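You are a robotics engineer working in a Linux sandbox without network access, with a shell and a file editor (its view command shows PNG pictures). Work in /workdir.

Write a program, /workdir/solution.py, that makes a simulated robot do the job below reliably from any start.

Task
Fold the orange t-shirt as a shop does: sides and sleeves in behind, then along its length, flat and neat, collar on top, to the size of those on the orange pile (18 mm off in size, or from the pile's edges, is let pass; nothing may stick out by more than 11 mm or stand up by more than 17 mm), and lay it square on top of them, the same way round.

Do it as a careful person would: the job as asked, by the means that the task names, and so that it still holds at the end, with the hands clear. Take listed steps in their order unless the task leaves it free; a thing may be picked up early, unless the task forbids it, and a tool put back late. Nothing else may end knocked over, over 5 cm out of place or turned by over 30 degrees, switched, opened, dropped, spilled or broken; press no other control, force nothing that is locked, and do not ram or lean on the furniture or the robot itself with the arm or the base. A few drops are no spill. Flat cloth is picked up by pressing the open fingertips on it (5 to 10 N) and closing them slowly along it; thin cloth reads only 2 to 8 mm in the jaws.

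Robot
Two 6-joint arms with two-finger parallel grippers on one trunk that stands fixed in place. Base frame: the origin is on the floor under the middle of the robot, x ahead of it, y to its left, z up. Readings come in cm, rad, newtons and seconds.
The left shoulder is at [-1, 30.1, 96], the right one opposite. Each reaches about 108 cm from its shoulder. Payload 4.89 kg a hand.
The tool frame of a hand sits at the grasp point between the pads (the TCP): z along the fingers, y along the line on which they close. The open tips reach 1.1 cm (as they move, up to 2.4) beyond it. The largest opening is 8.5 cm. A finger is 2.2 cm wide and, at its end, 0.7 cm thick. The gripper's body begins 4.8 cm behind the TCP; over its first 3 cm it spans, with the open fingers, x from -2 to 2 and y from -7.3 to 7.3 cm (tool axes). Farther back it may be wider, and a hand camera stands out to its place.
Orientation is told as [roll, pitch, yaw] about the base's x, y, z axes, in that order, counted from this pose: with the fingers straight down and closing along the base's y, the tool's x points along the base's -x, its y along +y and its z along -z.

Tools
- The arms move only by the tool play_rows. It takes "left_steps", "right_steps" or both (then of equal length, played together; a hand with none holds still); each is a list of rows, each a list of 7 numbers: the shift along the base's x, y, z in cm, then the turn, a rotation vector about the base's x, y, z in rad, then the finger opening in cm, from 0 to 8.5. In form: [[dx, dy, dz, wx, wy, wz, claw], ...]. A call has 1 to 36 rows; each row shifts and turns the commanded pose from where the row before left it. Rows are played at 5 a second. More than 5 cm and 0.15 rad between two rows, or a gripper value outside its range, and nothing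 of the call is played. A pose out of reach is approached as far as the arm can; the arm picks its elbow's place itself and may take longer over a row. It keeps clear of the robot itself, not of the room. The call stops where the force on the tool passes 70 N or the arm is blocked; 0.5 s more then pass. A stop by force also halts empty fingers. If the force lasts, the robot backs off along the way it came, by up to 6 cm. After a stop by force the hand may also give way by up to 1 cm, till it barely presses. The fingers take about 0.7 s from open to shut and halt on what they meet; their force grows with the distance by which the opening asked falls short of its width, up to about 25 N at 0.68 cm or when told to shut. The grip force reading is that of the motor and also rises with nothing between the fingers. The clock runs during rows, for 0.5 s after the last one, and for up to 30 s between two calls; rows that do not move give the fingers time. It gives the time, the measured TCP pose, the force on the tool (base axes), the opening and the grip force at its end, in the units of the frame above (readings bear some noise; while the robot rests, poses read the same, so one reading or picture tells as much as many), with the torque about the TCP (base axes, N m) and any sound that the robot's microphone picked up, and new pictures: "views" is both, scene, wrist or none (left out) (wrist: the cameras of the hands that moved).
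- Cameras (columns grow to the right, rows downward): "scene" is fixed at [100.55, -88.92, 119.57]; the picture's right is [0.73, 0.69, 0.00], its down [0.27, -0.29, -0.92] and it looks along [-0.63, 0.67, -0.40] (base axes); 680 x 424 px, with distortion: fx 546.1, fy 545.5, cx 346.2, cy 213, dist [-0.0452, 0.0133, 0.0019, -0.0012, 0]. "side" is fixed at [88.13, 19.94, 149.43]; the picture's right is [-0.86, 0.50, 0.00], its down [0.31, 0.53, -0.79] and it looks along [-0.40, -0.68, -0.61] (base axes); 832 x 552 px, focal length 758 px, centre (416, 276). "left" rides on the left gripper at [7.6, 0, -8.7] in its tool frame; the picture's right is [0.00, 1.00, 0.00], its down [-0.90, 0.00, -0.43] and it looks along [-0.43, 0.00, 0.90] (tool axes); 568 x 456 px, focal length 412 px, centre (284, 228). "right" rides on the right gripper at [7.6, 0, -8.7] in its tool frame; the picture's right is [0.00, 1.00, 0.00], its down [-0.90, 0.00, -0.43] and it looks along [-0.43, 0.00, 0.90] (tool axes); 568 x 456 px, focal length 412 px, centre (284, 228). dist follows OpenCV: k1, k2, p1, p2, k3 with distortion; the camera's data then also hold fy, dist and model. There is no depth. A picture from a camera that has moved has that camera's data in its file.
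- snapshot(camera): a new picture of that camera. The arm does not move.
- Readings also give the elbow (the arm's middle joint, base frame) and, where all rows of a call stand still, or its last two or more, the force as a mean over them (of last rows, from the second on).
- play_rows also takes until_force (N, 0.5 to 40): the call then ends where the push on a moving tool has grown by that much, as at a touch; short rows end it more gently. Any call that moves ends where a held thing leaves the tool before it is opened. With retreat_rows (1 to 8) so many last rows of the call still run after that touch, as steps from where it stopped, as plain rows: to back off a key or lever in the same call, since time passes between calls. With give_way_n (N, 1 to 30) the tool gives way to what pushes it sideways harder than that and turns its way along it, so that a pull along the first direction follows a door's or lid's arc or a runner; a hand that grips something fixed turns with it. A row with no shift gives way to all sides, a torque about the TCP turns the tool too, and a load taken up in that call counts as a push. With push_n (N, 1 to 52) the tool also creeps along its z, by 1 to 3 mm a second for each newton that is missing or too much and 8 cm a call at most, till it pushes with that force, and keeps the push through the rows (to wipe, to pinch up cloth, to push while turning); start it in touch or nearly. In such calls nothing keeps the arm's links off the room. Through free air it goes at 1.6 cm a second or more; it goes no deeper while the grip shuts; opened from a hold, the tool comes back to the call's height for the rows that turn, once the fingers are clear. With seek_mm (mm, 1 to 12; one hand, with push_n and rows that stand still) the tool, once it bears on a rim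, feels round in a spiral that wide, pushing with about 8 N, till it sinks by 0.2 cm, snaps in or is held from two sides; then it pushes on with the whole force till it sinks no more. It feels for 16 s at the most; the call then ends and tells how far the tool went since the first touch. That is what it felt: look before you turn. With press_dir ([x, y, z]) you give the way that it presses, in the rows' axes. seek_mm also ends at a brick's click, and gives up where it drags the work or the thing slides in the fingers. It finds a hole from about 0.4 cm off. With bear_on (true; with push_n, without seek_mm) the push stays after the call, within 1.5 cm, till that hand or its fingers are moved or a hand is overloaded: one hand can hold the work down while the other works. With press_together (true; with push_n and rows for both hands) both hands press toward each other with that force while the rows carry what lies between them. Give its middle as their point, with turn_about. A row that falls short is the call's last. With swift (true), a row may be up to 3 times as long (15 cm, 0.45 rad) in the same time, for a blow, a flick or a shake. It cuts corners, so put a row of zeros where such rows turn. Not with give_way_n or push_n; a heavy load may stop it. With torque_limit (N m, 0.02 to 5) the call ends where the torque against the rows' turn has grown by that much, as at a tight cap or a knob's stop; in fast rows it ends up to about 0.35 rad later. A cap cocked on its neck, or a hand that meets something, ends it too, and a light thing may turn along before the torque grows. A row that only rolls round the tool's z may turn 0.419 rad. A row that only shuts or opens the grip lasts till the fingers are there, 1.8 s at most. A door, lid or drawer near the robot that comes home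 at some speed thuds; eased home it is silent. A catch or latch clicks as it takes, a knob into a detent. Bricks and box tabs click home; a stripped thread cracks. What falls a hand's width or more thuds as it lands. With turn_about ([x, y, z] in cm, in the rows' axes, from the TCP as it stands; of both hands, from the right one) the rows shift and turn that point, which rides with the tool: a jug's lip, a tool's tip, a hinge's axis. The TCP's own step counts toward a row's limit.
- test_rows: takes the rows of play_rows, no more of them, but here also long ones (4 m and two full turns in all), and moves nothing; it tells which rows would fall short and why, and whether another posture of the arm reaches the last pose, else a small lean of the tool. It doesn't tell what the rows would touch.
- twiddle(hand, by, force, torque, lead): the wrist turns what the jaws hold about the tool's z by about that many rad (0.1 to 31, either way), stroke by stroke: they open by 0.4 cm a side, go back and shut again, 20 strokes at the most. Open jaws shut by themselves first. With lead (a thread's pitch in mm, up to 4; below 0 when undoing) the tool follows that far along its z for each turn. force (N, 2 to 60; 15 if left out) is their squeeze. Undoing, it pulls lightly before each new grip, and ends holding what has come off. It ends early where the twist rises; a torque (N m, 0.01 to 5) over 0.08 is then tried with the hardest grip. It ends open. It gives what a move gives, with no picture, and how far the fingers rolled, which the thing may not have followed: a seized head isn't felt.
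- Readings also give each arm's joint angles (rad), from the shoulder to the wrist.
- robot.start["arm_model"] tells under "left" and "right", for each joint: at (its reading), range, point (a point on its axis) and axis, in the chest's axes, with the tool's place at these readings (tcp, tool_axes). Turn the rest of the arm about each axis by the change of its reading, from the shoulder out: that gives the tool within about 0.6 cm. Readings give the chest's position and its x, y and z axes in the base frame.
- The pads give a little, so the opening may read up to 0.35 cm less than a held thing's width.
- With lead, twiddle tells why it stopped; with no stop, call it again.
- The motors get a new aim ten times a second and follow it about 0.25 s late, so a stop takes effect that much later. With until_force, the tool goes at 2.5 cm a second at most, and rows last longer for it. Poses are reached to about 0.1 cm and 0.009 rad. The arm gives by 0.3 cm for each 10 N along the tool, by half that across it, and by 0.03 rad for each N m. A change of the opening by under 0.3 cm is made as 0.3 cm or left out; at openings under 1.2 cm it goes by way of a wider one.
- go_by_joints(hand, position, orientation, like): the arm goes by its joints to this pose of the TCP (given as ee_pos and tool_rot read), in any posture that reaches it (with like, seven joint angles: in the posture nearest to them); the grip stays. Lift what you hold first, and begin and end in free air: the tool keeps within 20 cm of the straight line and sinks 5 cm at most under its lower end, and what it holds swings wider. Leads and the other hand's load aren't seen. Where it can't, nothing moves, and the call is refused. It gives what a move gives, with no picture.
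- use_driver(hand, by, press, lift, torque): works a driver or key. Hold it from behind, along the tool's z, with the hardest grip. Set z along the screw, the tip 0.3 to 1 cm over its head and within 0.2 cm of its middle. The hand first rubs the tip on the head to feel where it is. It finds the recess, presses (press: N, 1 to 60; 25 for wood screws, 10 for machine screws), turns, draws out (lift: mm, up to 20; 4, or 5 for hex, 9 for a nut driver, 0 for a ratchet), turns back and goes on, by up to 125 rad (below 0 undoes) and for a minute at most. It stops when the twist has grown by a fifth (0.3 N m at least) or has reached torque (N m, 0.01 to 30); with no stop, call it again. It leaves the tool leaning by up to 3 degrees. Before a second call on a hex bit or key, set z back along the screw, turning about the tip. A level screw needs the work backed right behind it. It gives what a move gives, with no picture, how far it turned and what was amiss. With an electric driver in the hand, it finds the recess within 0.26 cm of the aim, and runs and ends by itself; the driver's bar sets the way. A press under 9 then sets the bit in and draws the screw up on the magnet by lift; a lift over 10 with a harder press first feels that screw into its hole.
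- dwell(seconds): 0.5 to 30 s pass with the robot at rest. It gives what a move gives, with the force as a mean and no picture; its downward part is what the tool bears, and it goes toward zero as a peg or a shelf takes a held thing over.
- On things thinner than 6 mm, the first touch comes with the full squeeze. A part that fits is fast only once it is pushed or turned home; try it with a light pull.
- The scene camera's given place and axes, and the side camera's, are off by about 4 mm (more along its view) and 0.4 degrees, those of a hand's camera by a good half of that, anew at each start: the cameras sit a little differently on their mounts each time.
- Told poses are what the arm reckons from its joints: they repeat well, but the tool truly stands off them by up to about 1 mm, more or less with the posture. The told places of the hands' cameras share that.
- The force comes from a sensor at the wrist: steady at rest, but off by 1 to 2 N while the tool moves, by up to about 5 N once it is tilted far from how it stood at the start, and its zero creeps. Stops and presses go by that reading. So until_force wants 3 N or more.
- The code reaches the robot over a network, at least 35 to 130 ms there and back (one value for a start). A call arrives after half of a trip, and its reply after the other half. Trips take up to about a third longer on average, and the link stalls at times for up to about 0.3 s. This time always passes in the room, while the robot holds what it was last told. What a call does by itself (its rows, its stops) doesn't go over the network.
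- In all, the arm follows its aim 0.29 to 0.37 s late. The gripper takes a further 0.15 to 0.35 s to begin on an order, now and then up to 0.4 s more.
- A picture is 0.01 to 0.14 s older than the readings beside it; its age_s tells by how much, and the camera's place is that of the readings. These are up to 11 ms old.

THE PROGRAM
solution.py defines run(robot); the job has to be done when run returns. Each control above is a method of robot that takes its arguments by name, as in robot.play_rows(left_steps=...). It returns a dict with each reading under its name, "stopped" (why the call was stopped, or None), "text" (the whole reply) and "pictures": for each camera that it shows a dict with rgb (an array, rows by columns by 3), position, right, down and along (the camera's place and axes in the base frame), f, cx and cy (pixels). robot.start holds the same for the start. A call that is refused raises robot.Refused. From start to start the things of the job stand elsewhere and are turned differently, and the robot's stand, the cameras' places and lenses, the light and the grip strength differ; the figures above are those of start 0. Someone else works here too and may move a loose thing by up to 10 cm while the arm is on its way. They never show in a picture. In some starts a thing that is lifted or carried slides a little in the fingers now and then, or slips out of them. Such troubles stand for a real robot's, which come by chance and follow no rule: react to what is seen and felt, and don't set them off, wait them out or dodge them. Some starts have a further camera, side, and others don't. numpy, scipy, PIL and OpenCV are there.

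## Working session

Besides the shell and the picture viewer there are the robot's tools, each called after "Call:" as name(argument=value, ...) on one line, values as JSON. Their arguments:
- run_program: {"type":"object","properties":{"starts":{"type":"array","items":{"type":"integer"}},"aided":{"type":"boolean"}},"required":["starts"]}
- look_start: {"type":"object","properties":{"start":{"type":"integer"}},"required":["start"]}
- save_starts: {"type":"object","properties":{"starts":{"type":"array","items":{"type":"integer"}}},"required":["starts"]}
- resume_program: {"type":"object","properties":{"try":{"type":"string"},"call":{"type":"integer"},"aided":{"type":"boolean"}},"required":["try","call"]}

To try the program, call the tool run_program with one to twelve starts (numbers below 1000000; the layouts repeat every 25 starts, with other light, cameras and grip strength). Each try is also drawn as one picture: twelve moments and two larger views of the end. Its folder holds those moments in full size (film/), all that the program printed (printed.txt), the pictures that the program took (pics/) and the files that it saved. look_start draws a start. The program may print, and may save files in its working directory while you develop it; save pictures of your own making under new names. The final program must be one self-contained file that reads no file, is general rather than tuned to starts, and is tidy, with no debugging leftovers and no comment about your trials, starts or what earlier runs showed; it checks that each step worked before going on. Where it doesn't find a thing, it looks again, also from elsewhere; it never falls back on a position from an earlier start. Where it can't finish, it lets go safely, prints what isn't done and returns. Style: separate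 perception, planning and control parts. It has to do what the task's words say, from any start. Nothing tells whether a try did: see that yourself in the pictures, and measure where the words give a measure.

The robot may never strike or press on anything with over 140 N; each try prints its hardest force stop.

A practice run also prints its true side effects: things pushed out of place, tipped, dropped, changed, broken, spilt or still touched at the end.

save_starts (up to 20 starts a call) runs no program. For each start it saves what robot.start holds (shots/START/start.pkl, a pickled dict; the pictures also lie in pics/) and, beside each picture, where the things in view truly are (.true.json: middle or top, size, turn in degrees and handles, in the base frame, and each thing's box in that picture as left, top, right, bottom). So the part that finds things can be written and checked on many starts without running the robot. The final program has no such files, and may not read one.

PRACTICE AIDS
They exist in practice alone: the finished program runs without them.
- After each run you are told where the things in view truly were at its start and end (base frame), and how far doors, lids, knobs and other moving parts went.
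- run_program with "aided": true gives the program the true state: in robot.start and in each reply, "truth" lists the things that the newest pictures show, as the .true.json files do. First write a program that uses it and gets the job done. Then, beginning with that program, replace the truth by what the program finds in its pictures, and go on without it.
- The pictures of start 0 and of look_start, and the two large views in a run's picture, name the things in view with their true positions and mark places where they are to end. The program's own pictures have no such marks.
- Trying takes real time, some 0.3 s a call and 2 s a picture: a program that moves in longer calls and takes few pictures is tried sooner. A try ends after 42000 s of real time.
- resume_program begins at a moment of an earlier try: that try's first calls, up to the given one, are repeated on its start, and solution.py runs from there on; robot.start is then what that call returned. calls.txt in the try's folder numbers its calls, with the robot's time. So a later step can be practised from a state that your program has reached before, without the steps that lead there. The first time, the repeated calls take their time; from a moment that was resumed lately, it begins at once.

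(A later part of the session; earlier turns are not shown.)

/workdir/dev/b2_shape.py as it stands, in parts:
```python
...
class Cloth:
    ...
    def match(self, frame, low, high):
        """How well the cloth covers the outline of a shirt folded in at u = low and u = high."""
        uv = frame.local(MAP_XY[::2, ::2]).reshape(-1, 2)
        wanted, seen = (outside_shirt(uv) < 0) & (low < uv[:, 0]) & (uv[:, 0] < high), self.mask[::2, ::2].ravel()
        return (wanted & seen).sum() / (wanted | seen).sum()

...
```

```bash
cd /workdir && n=$(grep -n "^MOVE hem" runs/037_start183/log.txt | head -1 | cut -d: -f1); sed -n "$((n-8)),+50p" runs/037_start183/log.txt | cut -c1-90; grep -h "blocked\|stopped" runs/03[3-7]*/log.txt | cut -c1-330 | head -30
```

```text
#138 [3059s] t=336.3 n=16   L[52.7,42.0,124.2] [0.0,0.43,0.0] F[0.7,0.9,-0.3] o8.51 g0.1 R
#139 snap left
#140 snap right
#141 [3060s] t=337.7 n=3   L[52.1,41.8,124.4] [-0.0,0.17,0.0] F[0.5,0.2,0.2] o8.51 g0.0 R[
#142 snap left
#143 snap right
  truth 9 ends {'own_corners': [[64.0, 50.6, 74.2], [63.5, 18.1, 74.3], [32.4, 6.3, 75.1],
  LOOK 9 ends area 1120 flat 0.708 creased 0.936 face_up None 
MOVE hem {'left': ([61.8, 49.0], [78.4, 18.9, 75.3]), 'right': ([61.5, 19.0], [63.6, -6.6,
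#144 [3071s] t=346.5 n=16   L[63.5,49.1,80.1] [-0.0,0.0,-1.52] F[0.0,0.5,0.6] o3.33 g0.0 R
#145 [3084s] t=348.6 n=7 {'until_force': 6.0}  L[63.5,49.1,76.6] [-0.0,0.0,-1.52] F[0.1,-0
#146 [3103s] t=349.9 n=3 {'push_n': 6.0}  L[63.5,49.1,76.5] [-0.0,0.0,-1.52] F[-0.2,-0.1,5
#147 [3125s] t=351.4 n=4   L[62.0,49.0,76.6] [0.0,-0.0,-1.52] F[1.5,-0.1,4.7] o0.25 g41.0 
#148 [3177s] t=355.8 n=18   L[35.5,43.6,124.6] [0.0,0.0,-2.09] F[0.0,0.4,-0.3] o0.25 g40.9
#149 [3189s] t=357.1 n=3 {'until_force': 3.5}  L[36.1,44.5,124.6] [0.0,0.0,-2.09] F[-0.5,-
#150 [3242s] t=362.7 n=20   L[78.8,19.8,77.7] [0.0,-0.0,-2.1] F[-0.2,0.0,0.3] o0.25 g40.4 
#151 [3265s] t=365.4 n=3   L[78.9,19.8,77.8] [0.0,-0.0,-2.1] F[-0.3,0.5,0.3] o3.19 g0.1 R[
#152 [3281s] t=367.6 n=8   L[80.5,18.9,86.8] [-0.0,0.0,-2.1] F[0.4,0.1,0.6] o3.19 g0.1 R[6
#153 [3284s] t=373.0 n=19   L[48.9,32.8,124.2] [-0.0,0.43,-0.0] F[0.6,0.4,0.2] o8.51 g0.0 
#154 snap left
#155 snap right
#156 [3286s] t=374.5 n=3   L[48.3,32.8,124.4] [0.0,0.17,-0.0] F[0.5,0.6,0.0] o8.51 g0.1 R[
#157 snap left
#158 snap right
  truth 10 hem {'own_corners': [[85.0, 19.3, 74.2], [66.3, -7.3, 75.0], [36.6, 6.4, 74.1],
  LOOK 10 hem area 1643 flat 0.928 creased 0.94 face_up False FLAT
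MOVE hem {'left': ([82.0, 19.3], [31.0, 25.1, 75.3]), 'right': ([65.6, -6.2], [46.0, -0.7,
#159 [3297s] t=383.8 n=20   L[83.5,18.5,80.1] [-0.01,-0.0,-2.09] F[-0.1,0.0,0.7] o3.33 g0.
#160 [3305s] t=385.9 n=7 {'until_force': 6.0}  L[83.5,18.5,76.6] [-0.01,-0.0,-2.09] F[0.5,
#161 [3315s] t=387.2 n=3 {'push_n': 6.0}  L[83.5,18.5,76.5] [-0.01,-0.0,-2.09] F[-0.1,0.3,
#162 [3344s] t=389.7 n=4   L[82.2,19.3,76.6] [-0.0,-0.0,-2.09] F[0.0,-0.4,4.9] o0.32 g41.4
#163 [3404s] t=395.4 n=24   L[73.8,49.8,124.6] [0.0,0.0,-1.04] F[0.8,-0.7,0.2] o0.29 g40.8
#164 [3414s] t=396.5 n=2 {'until_force': 3.5}  L[73.5,50.5,124.6] [0.0,-0.0,-1.04] F[1.5,-
#165 [3475s] t=401.6 n=22   L[30.5,25.9,77.7] [0.0,0.0,-1.05] F[2.1,-1.7,0.4] o0.29 g40.7 
#166 [3536s] t=408.1 n=3   L[30.5,25.8,77.8] [0.0,0.0,-1.04] F[0.5,0.4,0.4] o3.19 g0.1 R[4
#167 [3561s] t=410.4 n=8   L[29.0,24.9,86.8] [-0.02,0.05,-1.05] F[0.7,0.0,0.3] o3.19 g0.1 
#168 [3564s] t=414.7 n=18   L[56.6,38.8,124.2] [-0.01,0.43,-0.0] F[0.4,0.5,0.6] o8.51 g0.1
#169 snap left
#170 snap right
#171 [3566s] t=416.2 n=3   L[56.0,38.8,124.4] [0.01,0.17,0.0] F[0.7,0.6,0.2] o8.51 g0.1 R[
#172 snap left
#173 snap right
  truth 11 hem {'own_corners': [[28.0, 23.3, 75.0], [47.0, -4.0, 76.0], [73.4, 11.2, 74.1]
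  LOOK 11 hem area 1482 flat 0.866 creased 0.917 face_up True FLAT
MOVE crease {'left': ([68.1, 38.0], [55.3, 36.9, 75.3]), 'right': ([31.7, 18.3], [81.7, 5.
#174 [3572s] t=423.1 n=24   L[68.1,37.9,80.0] [-0.0,-0.0,-2.67] F[0.4,0.0,0.8] o3.55 g0.0 
#175 [3587s] t=425.2 n=7 {'until_force': 6.0}  L[68.2,38.0,76.6] [0.0,-0.0,-2.67] F[0.1,0.
#176 [3608s] t=426.5 n=3 {'push_n': 6.0}  L[68.2,38.0,76.5] [0.0,-0.0,-2.67] F[-0.2,0.3,5.
#177 [3817s] t=433.6 n=4   L[68.1,37.9,76.7] [-0.0,0.0,-2.67] F[0.1,0.1,3.8] o0.32 g40.9 R
#178 [3971s] t=438.7 n=22   L[25.0,11.5,114.9] [0.0,0.0,-0.88] F[1.1,-0.1,0.4] o0.32 g40.5
#179 [3998s] t=440.1 n=3 {'until_force': 3.5}  L[24.2,12.4,114.9] [0.0,-0.0,-0.88] F[1.3,-
#8 [9s] t=12.5 n=36 {'until_force': 4.0} stopped in row 22 (left hand): the force on the tool changed by as much as was asked; the commanded pose now lies on the row's line, as far along as the tool got L[51.8,14.4,76.3] [0.0,-0.0,-0.0] F[0.5,-0.3,0.9] o3.04 g0.0
#18 [20s] t=25.5 n=12  stopped in row 12 (left hand): the arm was blocked (arm near the other arm); the commanded pose is now the measured one L[41.9,-19.6,115.7] [0.01,-0.1,0.0] F[-0.3,-0.5,-0.5] o8.52 g0.1 R[67.1,-61.6,121.5] [0.0,0.28,-0.0] F[-0.3,-0.6,1.2] o8.52 g0.1 left hand out of reach, approached as far as the arm can: 
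#8 [10s] t=12.9 n=36 {'until_force': 4.0} stopped in row 22 (left hand): the force on the tool changed by as much as was asked; the commanded pose now lies on the row's line, as far along as the tool got L[51.0,28.5,76.3] [0.0,0.0,-0.0] F[0.6,0.3,0.9] o3.03 g0.1
#8 [9s] t=12.7 n=36 {'until_force': 4.0} stopped in row 22 (left hand): the force on the tool changed by as much as was asked; the commanded pose now lies on the row's line, as far along as the tool got L[49.5,38.2,76.3] [0.0,0.0,-0.0] F[0.2,-0.5,1.0] o3.05 g0.1
#8 [10s] t=13.3 n=36 {'until_force': 4.0} stopped in row 23 (left hand): the force on the tool changed by as much as was asked; the commanded pose now lies on the row's line, as far along as the tool got L[51.0,26.8,76.4] [-0.0,-0.01,0.0] F[-0.4,0.1,1.3] o3.04 g0.0
#8 [9s] t=12.7 n=36 {'until_force': 4.0} stopped in row 22 (left hand): the force on the tool changed by as much as was asked; the commanded pose now lies on the row's line, as far along as the tool got L[51.0,26.7,76.4] [0.0,0.0,0.0] F[1.3,0.5,2.0] o2.95 g0.0
#8 [9s] t=13.0 n=36 {'until_force': 4.0} stopped in row 22 (left hand): the force on the tool changed by as much as was asked; the commanded pose now lies on the row's line, as far along as the tool got L[50.3,29.0,76.4] [0.0,0.0,0.0] F[0.0,0.6,1.3] o3.0 g0.0
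#8 [10s] t=12.7 n=36 {'until_force': 4.0} stopped in row 22 (left hand): the force on the tool changed by as much as was asked; the commanded pose now lies on the row's line, as far along as the tool got L[52.0,27.2,76.4] [0.0,-0.0,0.01] F[-0.8,-1.4,1.2] o3.04 g0.2
#8 [9s] t=12.5 n=36 {'until_force': 4.0} stopped in row 22 (left hand): the force on the tool changed by as much as was asked; the commanded pose now lies on the row's line, as far along as the tool got L[32.1,7.7,76.3] [-0.0,-0.0,-0.0] F[0.8,0.8,1.1] o2.96 g0.1
#8 [9s] t=13.5 n=36 {'until_force': 4.0} stopped in row 22 (left hand): the force on the tool changed by as much as was asked; the commanded pose now lies on the row's line, as far along as the tool got L[48.3,35.0,76.4] [-0.0,0.0,0.0] F[0.4,-1.6,2.4] o3.03 g0.2
#8 [9s] t=12.2 n=36 {'until_force': 4.0} stopped in row 22 (left hand): the force on the tool changed by as much as was asked; the commanded pose now lies on the row's line, as far along as the tool got L[46.8,32.0,76.4] [-0.0,0.0,0.0] F[-0.3,-0.2,1.4] o3.04 g0.1
#8 [9s] t=12.4 n=36 {'until_force': 4.0} stopped in row 22 (left hand): the force on the tool changed by as much as was asked; the commanded pose now lies on the row's line, as far along as the tool got L[51.2,27.2,76.3] [-0.0,0.0,0.0] F[-0.4,-0.1,2.2] o3.04 g0.2
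#8 [10s] t=13.1 n=36 {'until_force': 4.0} stopped in row 22 (left hand): the force on the tool changed by as much as was asked; the commanded pose now lies on the row's line, as far along as the tool got L[50.1,30.0,76.4] [0.0,0.0,0.01] F[0.1,0.0,1.2] o3.02 g0.0
#8 [9s] t=13.1 n=36 {'until_force': 4.0} stopped in row 22 (left hand): the force on the tool changed by as much as was asked; the commanded pose now lies on the row's line, as far along as the tool got L[51.4,27.0,76.4] [-0.0,-0.0,0.01] F[0.3,-0.8,1.4] o2.99 g0.1
#11 [15s] t=22.9 n=36 {'until_force': 4.0} stopped in row 14 (right hand): the force on the tool changed by as much as was asked; the commanded pose now lies on the row's line, as far along as the tool got R[82.2,-10.4,80.4] [-0.0,-0.0,0.0] F[0.1,-0.1,-0.6] o3.02 g0.0
#8 [9s] t=13.3 n=36 {'until_force': 4.0} stopped in row 22 (left hand): the force on the tool changed by as much as was asked; the commanded pose now lies on the row's line, as far along as the tool got L[51.2,27.2,76.4] [0.0,0.0,0.0] F[0.5,0.4,1.5] o3.04 g0.1
#11 [15s] t=22.4 n=36 {'until_force': 4.0} stopped in row 15 (right hand): the force on the tool changed by as much as was asked; the commanded pose now lies on the row's line, as far along as the tool got R[56.5,-29.6,80.3] [0.0,0.0,0.0] F[-0.7,0.2,0.0] o2.96 g0.0
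#8 [9s] t=12.8 n=36 {'until_force': 4.0} stopped in row 22 (left hand): the force on the tool changed by as much as was asked; the commanded pose now lies on the row's line, as far along as the tool got L[51.1,26.8,76.4] [-0.0,-0.0,0.0] F[0.5,-0.4,0.1] o3.04 g0.2
#11 [15s] t=21.8 n=36 {'until_force': 4.0} stopped in row 15 (right hand): the force on the tool changed by as much as was asked; the commanded pose now lies on the row's line, as far along as the tool got R[52.6,-32.6,80.4] [0.0,-0.0,0.0] F[0.4,0.0,0.5] o3.0 g0.0
#8 [9s] t=13.6 n=36 {'until_force': 4.0} stopped in row 23 (left hand): the force on the tool changed by as much as was asked; the commanded pose now lies on the row's line, as far along as the tool got L[51.3,27.0,76.3] [0.0,-0.0,0.0] F[-0.3,-0.4,1.3] o3.0 g0.1
#11 [15s] t=23.0 n=36 {'until_force': 4.0} stopped in row 15 (right hand): the force on the tool changed by as much as was asked; the commanded pose now lies on the row's line, as far along as the tool got R[50.8,-40.4,80.2] [-0.0,-0.0,0.0] F[0.3,-0.3,1.8] o3.04 g0.1
#8 [9s] t=13.3 n=36 {'until_force': 4.0} stopped in row 22 (left hand): the force on the tool changed by as much as was asked; the commanded pose now lies on the row's line, as far along as the tool got L[50.8,27.2,76.4] [0.0,0.0,-0.0] F[0.5,1.0,1.6] o2.95 g0.1
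#11 [15s] t=22.6 n=36 {'until_force': 4.0} stopped in row 14 (right hand): the force on the tool changed by as much as was asked; the commanded pose now lies on the row's line, as far along as the tool got R[55.2,-35.4,80.4] [0.0,0.0,0.0] F[0.9,-0.2,0.3] o2.99 g0.1
#8 [9s] t=12.9 n=36 {'until_force': 4.0} stopped in row 22 (left hand): the force on the tool changed by as much as was asked; the commanded pose now lies on the row's line, as far along as the tool got L[51.0,27.0,76.4] [-0.0,-0.01,0.01] F[0.0,0.0,2.5] o3.0 g0.0
#11 [15s] t=22.4 n=36 {'until_force': 4.0} stopped in row 15 (right hand): the force on the tool changed by as much as was asked; the commanded pose now lies on the row's line, as far along as the tool got R[65.3,-41.6,80.3] [0.0,0.0,-0.0] F[0.7,0.0,0.8] o3.04 g0.1
#8 [9s] t=13.0 n=36 {'until_force': 4.0} stopped in row 22 (left hand): the force on the tool changed by as much as was asked; the commanded pose now lies on the row's line, as far along as the tool got L[51.3,26.7,76.4] [-0.0,-0.0,0.0] F[-0.2,-0.8,2.5] o2.95 g0.2
#11 [15s] t=22.2 n=36 {'until_force': 4.0} stopped in row 15 (right hand): the force on the tool changed by as much as was asked; the commanded pose now lies on the row's line, as far along as the tool got R[52.4,-34.0,80.4] [-0.0,-0.0,0.0] F[-0.7,-0.2,-0.2] o2.95 g0.1
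#8 [9s] t=13.3 n=36 {'until_force': 4.0} stopped in row 22 (left hand): the force on the tool changed by as much as was asked; the commanded pose now lies on the row's line, as far along as the tool got L[51.0,27.0,76.3] [0.0,-0.0,-0.0] F[0.0,0.4,1.1] o3.05 g0.1
#11 [14s] t=22.2 n=36 {'until_force': 4.0} stopped in row 14 (right hand): the force on the tool changed by as much as was asked; the commanded pose now lies on the row's line, as far along as the tool got R[48.6,-37.5,80.4] [-0.0,0.0,0.0] F[0.0,-0.5,-0.9] o3.0 g0.1
#8 [9s] t=13.2 n=36 {'until_force': 4.0} stopped in row 22 (left hand): the force on the tool changed by as much as was asked; the commanded pose now lies on the row's line, as far along as the tool got L[51.3,27.2,76.4] [0.0,0.0,0.0] F[-0.1,0.8,1.7] o3.0 g0.2
```

```bash
cd /workdir && ls old; grep -n -A22 "^def length_fold" old/dev_036/p_plan.py; grep -n "LENGTH_FOLD_ARC =" -A2 old/*/p_plan.py; for s in 176 183 192; do grep -A12 "^MOVE length" runs/037_start$s/log.txt | grep -v snap | cut -c1-230; done
```

```text
dev1
dev2
dev_036
v2
477:def length_fold(cloth, frame, table):
478-    """Folds the shoulders down to the hem, which brings the collar on top. The low arc keeps the sleeves in place."""
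479-    depth, grasps = 3.0, []
480-    for sign in (1, -1):
481-        u = cloth.extent(frame, 0, sign, 40) - sign * 1.9
482-        grasps.append(edge_grasp(frame.world((u, cloth.extent(frame, 1, 1, u, 0.3))), -frame.up, frame.side, depth, 0.7))
483-    held = frame.local([g.xy for g in grasps])
484-    targets = frame.world((0, held[:, 1].mean() + depth + 0.4) - held * MIRROR)
485-    return fold_move("length fold", grasps, targets, [LENGTH_FOLD_ARC] * 2, Release(-frame.up, shift=1.6, stroke=3.0),
486-                     frame.world((0, 12)), 20, table)
487-
488-
489-def stack_move(cloth, package, pile, pile_top, table):
490-    """Both hands scoop up all layers of the folded shirt at its collar end, let it hang and lay it on the pile."""
491-    frame, depth, grasps = package.frame, 4.4, {}
492-    for hand in HANDS:
493-        u = SIDE[hand] * (package.size[0] / 2 - 2.0)
494-        grasps[hand] = Grasp(frame.world((u, cloth.extent(frame, 1, 1, u, 0.4) - depth)), -SIDE[hand] * frame.side,
495-                             depth + 1.1, 1.0, -frame.up, dip=0.45, force=10.0)
496-    held = frame.local([g.xy for g in grasps.values()])[:, 1].mean()
497-    length = held + package.size[1] / 2
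498-    lay = Lay(pile.frame.world((0, held + 0.5)), pile.frame.up, pile.frame.side)
499-    hold, high, run = Hold(grasps, lay), pile_top + length + 3, length - 0.8
old/dev_036/p_plan.py:474:LENGTH_FOLD_ARC = [(0.02, 2.5), (0.12, 6.3), (0.3, 9.5), (0.5, 10), (0.8, 10), (0.92, 8.4), (0.98, 5), (1, 2.2)]
old/dev_036/p_plan.py-475-
old/dev_036/p_plan.py-476-
MOVE length fold {'left': ([50.1, 32.9], [73.8, 1.3, 76.2]), 'right': ([36.3, 24.4], [61.8, -9.6, 76.2])} way [ 0.6 -0.8] slack 0.0
#122 [1814s] t=282.1 n=22   L[49.0,34.9,80.4] [-0.01,-0.18,-2.49] F[1.1,0.9,0.0] o4.28 g0.1 R[34.7,26.0,80.3] [-0.02,-0.18,0.65] F[-0.8,0.3,0.6] o4.28 g0.1
#123 [1832s] t=284.2 n=7 {'until_force': 6.0}  L[49.1,34.9,76.9] [-0.01,-0.18,-2.49] F[1.0,0.5,1.2] o4.28 g0.1 R[34.7,25.9,76.8] [-0.02,-0.18,0.65] F[-0.6,0.1,1.5] o4.28 g0.2
#124 [1851s] t=285.5 n=3 {'push_n': 6.0}  L[49.1,34.9,76.8] [-0.01,-0.18,-2.49] F[0.2,0.7,4.5] o4.33 g0.2 R[34.7,25.9,76.6] [-0.02,-0.18,0.65] F[-0.9,-0.3,3.6] o4.33 g0.4
#125 [1878s] t=287.0 n=4   L[50.2,33.5,77.1] [-0.01,-0.18,-2.49] F[-0.8,1.0,4.9] o0.41 g29.9 R[35.8,24.5,76.9] [-0.01,-0.18,0.64] F[-1.4,1.1,3.5] o0.36 g29.3
#126 [1943s] t=290.5 n=14   L[74.1,1.5,78.5] [0.01,-0.18,-2.5] F[0.3,0.1,1.0] o0.41 g29.9 R[61.5,-9.9,78.4] [0.02,-0.18,0.64] F[-0.2,0.2,1.3] o0.36 g29.5
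#127 [1979s] t=292.5 n=3   L[75.1,0.2,78.5] [0.01,-0.18,-2.5] F[0.4,0.6,-0.8] o3.23 g0.0 R[62.4,-11.1,78.6] [0.01,-0.17,0.64] F[-1.6,0.7,0.4] o3.16 g0.1
#128 [2000s] t=295.0 n=9   L[77.1,-2.4,87.5] [0.02,-0.18,-2.5] F[0.8,0.7,-1.0] o3.23 g0.1 R[64.4,-13.8,87.6] [0.02,-0.18,0.64] F[-0.6,-0.1,0.0] o3.16 g0.0
#129 [2003s] t=299.9 n=21   L[59.3,17.5,124.0] [0.0,0.41,0.0] F[1.0,-0.3,-0.4] o8.53 g0.1 R[58.3,-12.4,123.8] [0.0,0.39,0.0] F[0.6,-1.3,-1.1] o8.53 g0.0
#132 [2005s] t=301.5 n=3   L[59.7,17.5,124.4] [0.0,0.17,0.0] F[1.6,0.2,-0.9] o8.53 g0.1 R[59.7,-12.5,124.4] [-0.0,0.18,-0.0] F[0.6,-1.2,-0.5] o8.53 g0.0
--
MOVE length fold {'left': ([58.4, 38.7], [78.8, 9.8, 76.2]), 'right': ([44.5, 29.4], [65.4, -0.2, 76.2])} way [ 0.58 -0.82] slack 0.0
#376 [8365s] t=839.7 n=23   L[57.4,40.6,80.4] [-0.0,-0.18,-2.53] F[1.1,0.7,0.0] o4.28 g0.1 R[42.9,30.9,80.3] [-0.0,-0.18,0.61] F[-0.6,0.1,0.5] o4.33 g0.0
#377 [8375s] t=842.0 n=7 {'until_force': 6.0}  L[57.4,40.6,76.9] [-0.0,-0.17,-2.53] F[1.0,0.3,0.1] o4.28 g0.1 R[42.9,30.9,76.8] [-0.0,-0.17,0.61] F[-0.6,0.4,1.4] o4.33 g0.2
#378 [8383s] t=843.3 n=3 {'push_n': 6.0}  L[57.4,40.6,76.6] [0.0,-0.17,-2.53] F[0.4,0.9,6.1] o4.33 g1.2 R[43.0,31.0,76.7] [-0.0,-0.18,0.61] F[-0.8,-0.1,4.1] o4.33 g0.9
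#379 [8398s] t=844.8 n=4   L[58.4,39.2,76.9] [-0.0,-0.17,-2.53] F[-0.4,0.6,4.4] o0.24 g30.0 R[44.0,29.5,76.9] [0.0,-0.17,0.61] F[-1.3,0.8,3.0] o0.2 g29.9
#380 [8428s] t=848.5 n=15   L[79.2,10.0,78.4] [0.0,-0.17,-2.53] F[0.4,-0.6,0.9] o0.24 g28.9 R[65.1,-0.5,78.4] [-0.0,-0.17,0.62] F[-0.9,0.7,0.8] o0.2 g29.7
#381 [8442s] t=850.5 n=3   L[80.1,8.7,78.4] [0.0,-0.17,-2.53] F[0.6,0.7,-0.2] o3.23 g0.0 R[66.0,-1.7,78.5] [-0.0,-0.17,0.62] F[-0.9,0.6,0.8] o3.21 g0.1
#382 [8452s] t=853.0 n=9   L[82.0,6.0,87.4] [0.0,-0.17,-2.53] F[1.4,0.5,-0.6] o3.23 g0.0 R[68.0,-4.5,87.5] [0.0,-0.17,0.62] F[-0.7,0.3,-0.2] o3.21 g0.1
#383 [8454s] t=858.1 n=22   L[63.1,26.8,123.9] [0.0,0.38,0.0] F[0.9,0.3,0.2] o8.53 g0.1 R[56.8,-3.1,122.7] [0.0,0.29,0.0] F[0.7,-0.5,-0.6] o8.53 g0.0
#386 [8456s] t=859.6 n=3   L[64.5,26.8,124.3] [0.0,0.18,-0.01] F[1.2,0.5,-1.3] o8.53 g0.1 R[61.4,-3.1,123.7] [-0.0,0.13,0.0] F[0.4,-0.6,0.2] o8.53 g0.0
--
MOVE length fold {'left': ([51.4, 33.9], [74.5, 1.2, 76.2]), 'right': ([38.0, 24.8], [61.4, -8.4, 76.2])} way [ 0.58 -0.82] slack 0.0
#511 [10610s] t=1146.2 n=23   L[50.4,35.8,80.3] [-0.0,-0.18,-2.53] F[0.8,0.4,0.0] o4.33 g0.1 R[36.3,26.3,80.4] [0.0,-0.18,0.61] F[-1.2,-0.2,0.4] o4.33 g0.1
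#512 [10628s] t=1148.3 n=7 {'until_force': 6.0}  L[50.5,35.8,76.8] [-0.0,-0.18,-2.53] F[1.0,1.1,1.2] o4.33 g0.4 R[36.4,26.3,76.9] [0.0,-0.18,0.61] F[-0.5,0.2,0.9] o4.33 g0.0
#513 [10651s] t=1149.6 n=3 {'push_n': 6.0}  L[50.4,35.8,76.7] [0.0,-0.18,-2.53] F[1.8,0.5,3.7] o4.33 g0.5 R[36.4,26.3,76.7] [-0.0,-0.18,0.61] F[-0.7,0.4,3.0] o4.33 g0.5
#514 [10671s] t=1150.9 n=3 {'push_n': 6.0}  L[50.4,35.8,76.7] [0.0,-0.18,-2.53] F[1.6,0.6,5.6] o4.35 g0.2 R[36.4,26.4,76.7] [-0.0,-0.18,0.61] F[-0.7,0.1,4.6] o4.33 g0.8
#515 [10696s] t=1152.4 n=4   L[51.5,34.3,76.9] [-0.01,-0.18,-2.53] F[1.3,0.2,4.2] o0.2 g30.1 R[37.4,24.9,76.9] [0.0,-0.18,0.61] F[-1.5,1.4,4.2] o0.32 g29.1
#516 [10756s] t=1156.0 n=14   L[74.8,1.5,78.5] [0.01,-0.18,-2.53] F[1.4,0.5,0.5] o0.15 g29.6 R[61.2,-8.7,78.4] [0.0,-0.18,0.62] F[-1.4,0.9,1.3] o0.32 g30.1
#517 [10785s] t=1157.9 n=3   L[75.7,0.2,78.5] [0.01,-0.18,-2.53] F[0.9,-0.2,-0.7] o3.23 g0.0 R[62.0,-10.1,78.4] [0.0,-0.18,0.62] F[-0.8,1.2,0.4] o3.21 g0.0
#518 [10811s] t=1160.4 n=9   L[77.7,-2.5,87.5] [0.01,-0.18,-2.53] F[1.3,-0.1,-1.4] o3.23 g0.0 R[64.0,-12.8,87.5] [0.0,-0.18,0.62] F[-0.7,0.6,-0.2] o3.21 g0.0
#519 [10814s] t=1165.6 n=22   L[59.9,18.4,124.0] [-0.0,0.41,0.0] F[1.2,-0.4,-0.5] o8.48 g0.1 R[57.7,-11.7,123.6] [0.0,0.38,0.0] F[1.1,-0.8,-1.3] o8.53 g0.1
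#522 [10816s] t=1167.1 n=3   L[60.2,18.4,124.4] [0.0,0.17,0.0] F[0.8,0.2,-0.7] o8.48 g0.1 R[60.4,-11.7,124.5] [0.0,0.17,-0.0] F[-0.4,-0.5,0.0] o8.53 g0.1
MOVE length fold {'left': ([54.1, 37.1], [79.0, 6.7, 76.2]), 'right': ([40.7, 28.2], [67.6, -4.7, 76.2])} way [ 0.63 -0.77] slack 0.0
#202 [4536s] t=490.0 n=22   L[53.0,38.9,80.4] [-0.02,-0.18,-2.45] F[0.6,0.5,0.6] o4.31 g0.1 R[38.8,29.6,80.3] [-0.01,-0.18,0.69] F[0.3,-2.1,-0.2] o4.28 g0.1
#203 [4551s] t=492.1 n=7 {'until_force': 6.0}  L[53.0,38.9,77.0] [-0.02,-0.18,-2.45] F[0.7,0.8,1.1] o4.31 g0.0 R[38.9,29.6,76.8] [-0.01,-0.18,0.69] F[-0.2,-1.3,0.9] o4.28 g0.1
#204 [4578s] t=493.4 n=3 {'push_n': 6.0}  L[53.1,38.9,76.8] [-0.02,-0.18,-2.45] F[0.2,0.5,2.4] o4.31 g0.4 R[38.9,29.6,76.6] [-0.02,-0.18,0.69] F[-0.1,-1.7,3.7] o4.31 g0.3
#205 [4603s] t=494.7 n=3 {'push_n': 6.0}  L[53.0,38.9,76.7] [-0.02,-0.18,-2.45] F[1.1,0.7,5.5] o4.35 g1.2 R[38.9,29.6,76.6] [-0.02,-0.18,0.69] F[-0.7,-2.4,5.1] o4.31 g1.3
#206 [4642s] t=496.2 n=4   L[54.2,37.6,77.0] [-0.02,-0.18,-2.45] F[0.4,1.2,3.5] o0.29 g41.2 R[40.0,28.3,76.9] [-0.02,-0.18,0.69] F[-1.0,-1.3,3.7] o0.15 g40.7
#207 [4778s] t=499.7 n=14   L[79.2,7.0,78.5] [0.02,-0.18,-2.46] F[0.3,0.2,1.7] o0.29 g40.7 R[67.3,-5.1,78.4] [0.01,-0.18,0.68] F[0.0,-1.4,-0.1] o0.15 g40.6
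#208 [4839s] t=501.6 n=3   L[80.3,5.8,78.6] [0.02,-0.18,-2.46] F[0.7,0.8,0.4] o3.19 g0.0 R[68.3,-6.3,78.4] [0.01,-0.18,0.69] F[-0.1,-1.5,-0.4] o3.25 g0.0
#209 [4915s] t=504.1 n=9   L[82.3,3.2,87.5] [0.02,-0.18,-2.46] F[0.9,0.5,0.4] o3.19 g0.0 R[70.4,-8.8,87.5] [0.02,-0.18,0.68] F[0.1,-1.3,-1.0] o3.25 g0.1
#210 [4920s] t=509.0 n=21   L[62.8,22.8,123.6] [0.01,0.38,0.0] F[0.8,0.3,0.1] o8.51 g0.1 R[58.6,-7.3,122.9] [0.0,0.31,0.0] F[0.6,-1.4,0.6] o8.51 g0.1
#213 [4922s] t=510.5 n=3   L[65.2,22.6,124.4] [-0.0,0.17,-0.0] F[0.6,0.6,0.3] o8.51 g0.1 R[63.2,-7.3,124.0] [0.0,0.14,0.0] F[-0.3,-0.8,0.2] o8.51 g0.1
MOVE length fold {'left': ([67.1, 45.2], [85.3, 14.1, 76.2]), 'right': ([53.6, 36.3], [70.9, 6.7, 76.2])} way [ 0.5  -0.86] slack 0.0
#108 [1676s] t=249.4 n=23   L[66.4,47.4,80.2] [0.01,-0.18,-2.62] F[0.0,0.4,0.2] o4.29 g0.1 R[52.2,37.9,80.4] [0.01,-0.18,0.54] F[0.7,0.3,-0.4] o4.37 g0.1
#109 [1692s] t=251.6 n=7 {'until_force': 6.0}  L[66.4,47.4,76.8] [0.01,-0.18,-2.62] F[-0.7,0.1,3.1] o4.32 g0.5 R[52.2,38.0,76.9] [0.01,-0.18,0.54] F[0.0,0.3,0.4] o4.37 g0.5
#110 [1713s] t=252.9 n=3 {'push_n': 6.0}  L[66.4,47.4,76.7] [0.01,-0.18,-2.62] F[-0.1,0.5,6.2] o4.32 g0.8 R[52.3,38.0,76.8] [0.0,-0.18,0.54] F[-1.1,-0.8,5.0] o4.37 g0.8
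#111 [1751s] t=255.1 n=4   L[67.2,45.8,77.0] [0.01,-0.18,-2.62] F[-0.4,0.7,2.5] o0.31 g38.8 R[53.2,36.4,77.0] [0.01,-0.18,0.53] F[-1.1,1.5,4.4] o0.16 g39.3
#112 [1812s] t=259.1 n=15   L[85.8,14.4,78.5] [-0.01,-0.18,-2.61] F[-0.4,0.7,1.2] o0.31 g39.9 R[70.5,6.4,78.3] [-0.01,-0.18,0.53] F[0.1,0.3,-0.8] o0.16 g39.6
#113 [1838s] t=261.1 n=3   L[86.5,13.0,78.5] [-0.01,-0.18,-2.61] F[-0.9,0.9,-0.4] o3.17 g0.2 R[71.3,5.1,78.4] [-0.01,-0.18,0.53] F[-0.5,0.4,-1.0] o3.2 g0.0
#114 [1855s] t=263.6 n=9   L[88.0,10.3,87.5] [0.06,-0.12,-2.61] F[-0.4,0.2,-0.9] o3.17 g0.0 R[72.9,2.2,87.4] [-0.01,-0.17,0.53] F[-0.2,0.6,-1.2] o3.2 g0.0
#115 [1858s] t=268.8 n=22   L[66.1,32.6,123.4] [-0.0,0.34,-0.0] F[-0.5,-0.1,-0.1] o8.53 g0.1 R[56.9,2.6,121.7] [0.0,0.19,-0.0] F[-0.4,0.1,0.2] o8.53 g0.1
#118 [1860s] t=270.4 n=3   L[69.8,32.7,124.1] [0.0,0.15,-0.0] F[-0.7,0.4,-1.1] o8.53 g0.1 R[61.4,2.7,122.5] [0.0,0.03,-0.0] F[-0.5,-0.3,-0.2] o8.53 g0.1
--
MOVE length fold {'left': ([57.1, 31.6], [73.8, -4.9, 76.2]), 'right': ([43.5, 24.9], [59.9, -10.9, 76.2])} way [ 0.42 -0.91] slack 0.0
#229 [4103s] t=543.4 n=24   L[56.5,33.7,80.4] [0.0,-0.2,-2.71] F[-0.8,0.4,0.3] o4.32 g0.1 R[42.3,26.7,80.3] [0.0,-0.21,0.43] F[-0.2,0.6,-1.0] o4.32 g0.1
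#230 [4121s] t=545.5 n=7 {'until_force': 6.0}  L[56.6,33.7,76.9] [0.0,-0.2,-2.71] F[0.1,0.3,0.5] o4.32 g0.3 R[42.3,26.8,76.9] [0.0,-0.21,0.43] F[-0.1,0.5,-0.9] o4.32 g0.2
#231 [4144s] t=546.9 n=3 {'push_n': 6.0}  L[56.5,33.6,76.6] [0.01,-0.19,-2.71] F[-0.5,1.3,4.9] o4.37 g0.9 R[42.4,26.9,76.7] [-0.0,-0.21,0.43] F[-1.1,0.1,7.0] o4.37 g1.4
#232 [4217s] t=549.1 n=4   L[57.3,32.0,76.9] [0.0,-0.2,-2.71] F[0.3,-0.8,5.9] o0.21 g37.1 R[43.1,25.2,76.9] [0.0,-0.21,0.43] F[-1.2,1.9,5.4] o0.31 g40.1
#233 [4338s] t=552.4 n=13   L[74.2,-4.7,78.4] [0.0,-0.2,-2.71] F[-0.4,0.3,1.5] o0.21 g36.3 R[59.5,-11.1,78.3] [-0.0,-0.2,0.43] F[0.4,0.6,0.4] o0.31 g40.0
#234 [4417s] t=554.4 n=3   L[74.8,-6.1,78.4] [0.0,-0.2,-2.71] F[-0.4,0.5,-0.2] o3.2 g0.1 R[60.1,-12.5,78.3] [-0.0,-0.2,0.43] F[-0.1,0.6,-1.2] o3.2 g0.0
#235 [4479s] t=557.0 n=9   L[76.1,-9.1,87.4] [0.04,-0.17,-2.72] F[0.0,1.0,-0.5] o3.2 g0.0 R[61.5,-15.5,87.4] [-0.0,-0.2,0.43] F[0.5,0.3,-1.3] o3.2 g0.1
#236 [4483s] t=562.5 n=23   L[59.0,14.9,123.9] [-0.0,0.39,0.0] F[-0.4,0.2,-0.5] o8.48 g0.1 R[59.0,-15.2,123.8] [-0.0,0.39,0.0] F[-0.8,0.2,0.3] o8.53 g0.0
#239 [4485s] t=564.1 n=3   L[60.5,14.8,124.3] [0.0,0.18,0.0] F[-0.2,0.3,-0.5] o8.48 g0.1 R[60.5,-15.2,124.3] [0.0,0.17,-0.0] F[-0.5,0.4,-0.2] o8.53 g0.1
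```

```bash
cd /workdir && for s in 176 183 192; do echo == $s; grep -E "RELIEF|PILE" runs/037_start$s/log.txt | cut -c1-260; done; tail -5 runs/037_start183/printed.txt; ls runs/037_start183 | head -50
```

```text
== 176
  TRUEPILE [([59.0, -34.4], -112.0), ([60.0, -34.1], -115.0)]
  PILE True [ 58.9 -34.9] -111.8 [20.8 23.4] top 78.07 Table(z=np.float64(74.01988646743939), near=np.float64(26.0), far=np.float64(97.25), left=np.float64(65.0))
  PILE True [ 58.9 -34.9] -111.8 [20.8 23.4] top 78.07 Table(z=np.float64(74.01988646743939), near=np.float64(26.0), far=np.float64(97.25), left=np.float64(65.0))
  RELIEF 1 top 80.27 peaks [([2.0, -11.0], 82.9), ([7.0, -10.0], 82.5), ([10.0, -8.0], 82.2), ([7.0, 3.0], 81.8), ([4.0, -4.0], 81.6), ([-3.0, -3.0], 81.4), ([9.0, -2.0], 81.4), ([8.0, 9.0], 81.1), ([-4.0, -8.0], 81.0)] known 411 true top 83.3
  RELIEF 2 top 80.07 peaks [([13.0, -7.0], 82.7), ([4.0, -11.0], 81.5), ([7.0, -9.0], 81.5), ([9.0, -3.0], 81.2), ([-4.0, -2.0], 81.1), ([7.0, 9.0], 81.0), ([9.0, 2.0], 81.0), ([-2.0, -11.0], 80.9)] known 426 true top 81.8
  RELIEF 3 top 79.87 peaks [([13.0, -7.0], 82.6), ([3.0, -12.0], 81.3), ([8.0, -8.0], 81.3), ([7.0, 9.0], 81.0), ([9.0, 1.0], 81.0), ([4.0, -4.0], 80.9), ([9.0, -4.0], 80.8), ([1.0, 1.0], 80.6)] known 425 true top 81.6
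  RELIEF 4 top 79.97 peaks [([13.0, -8.0], 82.8), ([6.0, -11.0], 81.3), ([5.0, -4.0], 81.1), ([9.0, -3.0], 81.1), ([8.0, -7.0], 80.9), ([9.0, 4.0], 80.8), ([8.0, 9.0], 80.7)] known 425 true top 81.4
  TRUEPILE [([59.0, -34.5], -111.0), ([60.0, -34.3], -114.0)]
  RELIEF 5 top 79.77 peaks [([13.0, -7.0], 82.5), ([6.0, -11.0], 81.1), ([5.0, -4.0], 80.9), ([9.0, -3.0], 80.9), ([8.0, -7.0], 80.8), ([8.0, 4.0], 80.6), ([1.0, 0.0], 80.5), ([5.0, 0.0], 80.5), ([8.0, 9.0], 80.5)] known 430 true top 81.4
  PILE True [ 58.9 -34.9] -111.8 [20.8 23.3] top 78.07 Table(z=np.float64(74.01988646743939), near=np.float64(26.0), far=np.float64(97.25), left=np.float64(65.0))
  RELIEF 6 top 80.07 peaks [([8.0, -7.0], 81.5), ([-6.0, 11.0], 81.4), ([8.0, -2.0], 81.3), ([8.0, 2.0], 81.2), ([4.0, -11.0], 80.8)] known 391 true top 81.9
  RELIEF 7 top 79.97 peaks [([8.0, -9.0], 81.0), ([8.0, -4.0], 80.7)] known 397 true top 81.2
  RELIEF 8 top 79.87 peaks [([-9.0, -9.0], 80.6)] known 399 true top 80.9
== 183
  TRUEPILE [([41.6, -20.6], -92.0), ([42.5, -20.5], -95.0)]
  PILE True [ 41.3 -20.8] -91.9 [20.7 23.2] top 78.11 Table(z=np.float64(74.0298864674394), near=np.float64(21.0), far=np.float64(92.0), left=np.float64(69.75))
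  PILE True [ 41.3 -20.8] -91.9 [20.7 23.2] top 78.11 Table(z=np.float64(74.0298864674394), near=np.float64(21.0), far=np.float64(92.0), left=np.float64(69.75))
  RELIEF 1 top 80.11 peaks [([-7.0, -9.0], 81.7), ([-7.0, -4.0], 81.3), ([-3.0, -5.0], 81.2), ([-5.0, -1.0], 81.0), ([9.0, -9.0], 81.0), ([9.0, -3.0], 80.9)] known 374 true top 82.2
  RELIEF 2 top 79.71 peaks [([9.0, -2.0], 80.6), ([-8.0, -9.0], 80.5), ([-4.0, -5.0], 80.4)] known 390 true top 81.2
  RELIEF 3 top 79.71 peaks [([-4.0, -5.0], 80.5)] known 391 true top 81.1
  RELIEF 4 top 79.81 peaks [([-4.0, -6.0], 80.5)] known 389 true top 81.1
== 192
  TRUEPILE [([64.8, -41.2], -113.0), ([65.8, -40.8], -115.0)]
  PILE True [ 64.4 -41.5] -112.1 [20.9 23.5] top 78.13 Table(z=np.float64(74.02988046744589), near=np.float64(35.75), far=np.float64(106.75), left=np.float64(60.25))
  PILE True [ 64.4 -41.5] -111.8 [20.8 23.5] top 78.13 Table(z=np.float64(74.02988046744589), near=np.float64(35.75), far=np.float64(106.75), left=np.float64(60.25))
  RELIEF 1 top 80.43 peaks [([-6.0, 9.0], 81.8), ([6.0, 2.0], 81.8), ([-9.0, -1.0], 81.7), ([-9.0, -8.0], 81.4), ([6.0, -3.0], 81.3)] known 343 true top 82.5
  RELIEF 2 top 80.23 peaks [([-9.0, 1.0], 81.2), ([-9.0, -5.0], 80.9), ([5.0, -9.0], 80.9), ([6.0, 0.0], 80.9)] known 361 true top 81.6
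  RELIEF 3 top 80.23 peaks [([-9.0, 2.0], 81.0), ([-9.0, -4.0], 80.9), ([-6.0, 10.0], 80.9), ([6.0, 0.0], 80.9)] known 360 true top 81.6
  RELIEF 4 top 80.23 peaks [([-9.0, -3.0], 80.9)] known 359 true top 81.6
The shirt lies folded on the pile.
calls.txt
film
film.png
log.txt
pics
printed.txt
raw01_survey.png
raw02_string.png
raw03_ends.png
raw04_string.png
raw05_ends.png
raw06_string.png
raw07_ends.png
raw08_string.png
raw09_ends.png
raw10_hem.png
raw11_hem.png
raw12_crease.png
raw13_sidefold.png
raw14_lengthfold.png
raw15_placed.png
relief01_stack.png
relief02_stack.png
relief03_stack.png
relief04_stack.png
solution.py
top01_survey.png
top02_string.png
top03_ends.png
top04_string.png
top05_ends.png
top06_string.png
top07_ends.png
top08_string.png
top09_ends.png
top10_hem.png
top11_hem.png
top12_crease.png
top13_sidefold.png
top14_lengthfold.png
top15_placed.png
```

```bash
cd /workdir && cat > tools/pilebias.py <<'EOF'
import re,glob,sys,ast,numpy as np
rows=[]
for d in sorted(glob.glob('runs/0*')):
    if int(d[5:8])<34: continue
    try: L=open(d+'/log.txt').read().split('\n')
    except: continue
    tp=None; last=None
    for l in L:
        if l.startswith('  TRUEPILE'): tp=ast.literal_eval(l[11:])
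        m=re.match(r'\s+PILE True \[\s*([-\d.]+)\s+([-\d.]+)\s*\] ([-\d.]+) \[\s*([-\d.]+)\s+([-\d.]+)\s*\]',l)
        if m and tp and len(tp)==2: last=(np.array([float(m[1]),float(m[2])]),float(m[3]),float(m[4]),float(m[5]),tp)
    if last:
        o,a,w,h,tp=last; A=np.radians(a+90); up=np.array([np.cos(A),np.sin(A)]); sd=np.array([-up[1],up[0]])
        r=[(np.array(tp[0][0])-o)@sd,(np.array(tp[0][0])-o)@up,tp[0][1]-a,(np.array(tp[1][0])-o)@sd,(np.array(tp[1][0])-o)@up,w,h]
        rows.append(r); print(d[5:],np.round(r,2))
print(np.mean(rows,0).round(2),np.std(rows,0).round(2))
EOF
python3 tools/pilebias.py
```

```text
035_start127 [ 0.51  0.06 -0.8   1.44  1.41 20.9  23.4 ]
035_start129 [ 0.09  0.11  0.6   0.8   1.37 20.9  23.2 ]
035_start130 [ 0.18  0.13  0.5   1.17  1.51 21.3  23.7 ]
035_start132 [ 0.49  0.09 -0.4   1.39  0.76 21.   23.7 ]
035_start137 [ 0.    0.22 -0.7   0.38  1.29 20.9  23.3 ]
035_start146 [ 0.37 -0.24 -1.5   0.09  0.79 20.8  23.5 ]
036_start148 [ 0.45 -0.37 -0.3   1.28  0.87 21.1  23.5 ]
036_start149 [ 1.00e-02  1.00e-01 -1.00e-01 -2.60e-01  1.05e+00  2.10e+01  2.34e+01]
036_start150 [ 0.68  0.66 -0.3   1.61  1.99 20.8  23.1 ]
036_start155 [ 0.31 -0.05  0.3   1.29  1.34 21.1  23.4 ]
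036_start156 [ 0.19  0.12 -0.6   0.94  1.42 21.1  23.6 ]
036_start162 [ 0.05  0.36 -0.3   0.43  1.42 21.   23.2 ]
037_start176 [ 0.41 -0.06  0.8   0.97  0.8  20.8  23.3 ]
037_start178 [ 0.35 -0.35 -0.7   0.1   0.69 21.2  23.7 ]
037_start181 [ 0.15  0.42 -0.5   0.9   1.81 21.   23.4 ]
037_start183 [ 0.21  0.29 -0.1   0.34  1.19 20.7  23.2 ]
037_start187 [ 0.09  0.27 -0.8   0.47  1.34 21.   23.3 ]
037_start192 [ 0.43  0.26 -1.2   1.17  1.04 20.8  23.5 ]
[ 0.28  0.11 -0.34  0.81  1.23 20.97 23.41] [0.19 0.26 0.59 0.53 0.35 0.15 0.18]
```

```bash
cd /workdir && grep -n -B6 -A4 "passed 70\|force on the tool passed\|too high" runs/037_start176/log.txt | cut -c1-420 | head -40; grep -h "stopped" runs/03[3-7]*/log.txt | grep -v "as much as was asked" | sed -E 's/.*stopped in row [0-9]+ //' | cut -c1-90 | sort | uniq -c; sed -n 300,312p runs/037_start176/calls.txt | cut -c1-400
```

```text
381-  LOOK 15 ends area 434 flat 0.441 creased 0.543 face_up None 
382-MOVE string {'left': ([36.0, 28.6], [63.5, -1.9, 75.3])} way [ 0. -1.] slack 0.0
383-#303 [6705s] t=657.9 n=6   R[44.0,-26.4,118.5] [0.0,-0.0,0.0] F[0.2,0.4,-0.2] o8.53 g0.1
384-#304 [6708s] t=661.6 n=15   L[35.9,28.6,80.0] [0.0,-0.0,-1.46] F[0.3,0.0,-0.5] o4.63 g0.1
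385-#305 [6719s] t=663.7 n=7 {'until_force': 6.0}  L[36.0,28.6,76.5] [0.0,-0.0,-1.46] F[1.3,0.2,0.1] o4.63 g0.0
386-#306 [6720s] t=665.0 n=3 {'push_n': 6.0}  L[36.0,28.7,76.1] [0.0,0.0,-1.46] F[1.0,0.3,6.5] o4.63 g0.5
387:#307 [6776s] t=667.5 n=4  stopped in row 4 (left hand): the force on the tool passed its limit at 77 N (the readings are from after the stop); the commanded pose is now the measured one L[35.9,28.6,76.4] [-0.0,0.0,-1.46] F[0.5,0.3,-0.7] o0.36 g29.6
388-#308 [6910s] t=673.5 n=26   L[63.5,55.2,132.4] [0.0,0.0,-1.57] F[0.4,0.1,-1.0] o0.36 g29.8
389-#309 [7030s] t=678.6 n=22   L[63.4,-2.0,77.7] [0.0,0.0,-1.57] F[1.0,1.1,0.1] o0.36 g30.2
390-#310 [7073s] t=680.5 n=3   L[63.4,-1.9,77.8] [0.0,0.0,-1.57] F[0.9,0.0,-0.3] o3.23 g0.1
391-#311 [7107s] t=682.9 n=8   L[63.5,-3.8,86.7] [0.0,0.0,-1.57] F[1.0,0.2,-1.1] o3.23 g0.0
     56 (left hand): the arm was blocked (arm near the other arm); the commanded pose is now the m
      1 (left hand): the force on the tool passed its limit at 77 N (the readings are from after t
      3 (right hand): the arm was blocked (forearm on something outside); the commanded pose is no
      1 (right hand): the held thing left the tool; the commanded pose is now the measured one L[8
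300 655.2 s play_rows
301 655.3 s snapshot
302 655.4 s snapshot
303 657.9 s play_rows
304 661.6 s play_rows
305 663.7 s play_rows
306 665.0 s play_rows
307 667.5 s play_rows
308 673.5 s play_rows
309 678.6 s play_rows
310 680.5 s play_rows
311 682.9 s play_rows
312 686.6 s play_rows
```

```bash
cd /workdir && grep -B4 -A3 "forearm on something" runs/0[23]*/log.txt | grep -v snap | cut -c1-400; grep -l "on something outside" runs/*/log.txt runs/*/printed.txt
```

```text
runs/036_start162/log.txt-#114 [1484s] t=250.9 n=17   L[43.9,31.1,115.3] [0.0,0.0,-1.14] F[-0.6,-0.3,0.0] o0.44 g2.7 R[59.4,-2.1,115.3] [-0.01,-0.01,2.0] F[1.4,0.3,-1.5] o0.24 g4.8
runs/036_start162/log.txt-#115 [1496s] t=252.3 n=3 {'until_force': 3.5}  L[43.4,32.3,115.3] [0.0,0.0,-1.14] F[-0.5,-1.1,0.9] o0.44 g2.7 R[60.0,-3.2,115.3] [-0.0,-0.01,2.01] F[0.3,0.5,-0.9] o0.24 g4.6
runs/036_start162/log.txt-#116 [1534s] t=256.4 n=17   L[79.6,49.2,77.8] [0.0,0.0,-1.14] F[-0.8,-0.2,0.6] o0.44 g2.4 R[94.8,12.8,77.1] [-0.79,-0.08,2.04] F[0.9,0.8,0.1] o0.24 g5.3
runs/036_start162/log.txt-#117 [1550s] t=258.5 n=3   L[79.6,49.2,77.8] [0.0,0.0,-1.14] F[-0.9,0.0,0.4] o3.25 g0.0 R[94.8,12.8,77.9] [-0.8,-0.08,2.04] F[1.6,0.9,0.1] o3.25 g0.0
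runs/036_start162/log.txt:#118 [1563s] t=259.9 n=9  stopped in row 4 (right hand): the arm was blocked (forearm on something outside); the commanded pose is now the measured one L[80.4,49.7,78.0] [-0.0,0.0,-1.14] F[0.5,0.0,0.7] o3.25 g0.1 R[95.6,13.2,78.6] [-0.97,-0.09,2.06] F[0.9,0.7,-1.1] o3.25 g0.2
runs/036_start162/log.txt-#119 [1577s] t=265.0 n=22   L[65.1,38.5,123.5] [0.0,0.36,0.0] F[-1.4,-0.5,-0.5] o8.52 g0.0 R[53.6,8.0,121.4] [0.0,0.17,-0.01] F[0.1,-0.1,-0.9] o8.52 g0.1
--
runs/037_start181/log.txt-#166 [2554s] t=405.2 n=3 {'push_n': 6.0}  L[60.7,11.1,76.4] [0.0,-0.0,0.78] F[-0.9,0.4,4.6] o4.6 g0.1 R[81.0,-9.4,76.4] [0.0,0.0,1.22] F[-0.3,-0.6,5.1] o4.68 g0.5
runs/037_start181/log.txt-#167 [2686s] t=412.0 n=4   L[60.7,11.0,76.7] [0.0,-0.01,0.78] F[1.6,-2.1,3.9] o0.72 g15.6 R[80.9,-9.4,76.8] [-0.01,-0.0,1.23] F[-2.5,2.5,4.9] o0.68 g10.5
runs/037_start181/log.txt-#168 [2774s] t=418.0 n=26   L[44.7,22.5,129.4] [0.01,0.0,-1.4] F[0.5,-2.2,-0.6] o0.64 g14.5 R[49.8,-5.5,129.2] [0.0,0.0,1.74] F[-0.1,2.2,-0.8] o0.6 g9.6
runs/037_start181/log.txt-#169 [2797s] t=419.7 n=5 {'until_force': 3.5} stopped in row 5 (right hand): the force on the tool changed by as much as was asked; the commanded pose now lies on the row's line, as far along as the tool got L[44.6,23.5,129.4] [0.01,-0.01,-1.4] F[0.3,-4.2,-0.3] o0.64 g15.2 R[49.9,-6.4,129.2] [0.0,-0.0,1.74] F[-1.1,4.1,-0.5] o0.6 g10.0
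runs/037_start181/log.txt:#170 [2872s] t=425.1 n=23  stopped in row 23 (right hand): the arm was blocked (forearm on something outside); the commanded pose is now the measured one L[97.1,32.1,78.0] [0.07,-0.01,-1.39] F[-0.1,-1.9,0.1] o0.64 g15.2 R[100.6,2.7,77.2] [-0.89,-0.21,1.85] F[0.7,3.5,-0.4] o0.52 g20.1
runs/037_start181/log.txt:PUTDOWN stopped in row 23 (right hand): the arm was blocked (forearm on something outside); the commanded pose is now the measured one
runs/037_start181/log.txt-#171 [2896s] t=426.8 n=4   L[97.1,32.1,78.0] [0.07,-0.01,-1.39] F[-0.2,-0.8,-0.2] o5.01 g0.1 R[100.7,2.7,78.8] [-0.89,-0.21,1.85] F[1.2,1.5,-1.5] o5.04 g0.1
runs/037_start181/log.txt-#172 [2907s] t=429.3 n=8   L[97.0,32.1,87.0] [0.1,-0.03,-1.39] F[-0.4,-0.9,-0.3] o5.01 g0.1 R[100.8,2.7,88.0] [-0.79,-0.19,1.82] F[1.2,1.4,-0.9] o5.04 g0.0
runs/037_start181/log.txt-#173 [2909s] t=433.6 n=17   L[68.6,29.4,122.2] [0.0,0.24,-0.0] F[0.2,0.1,-1.0] o8.52 g0.0 R[61.3,-0.5,120.9] [0.0,0.12,0.0] F[-0.3,0.5,-0.3] o8.52 g0.1
runs/036_start162/log.txt
runs/037_start181/log.txt
```

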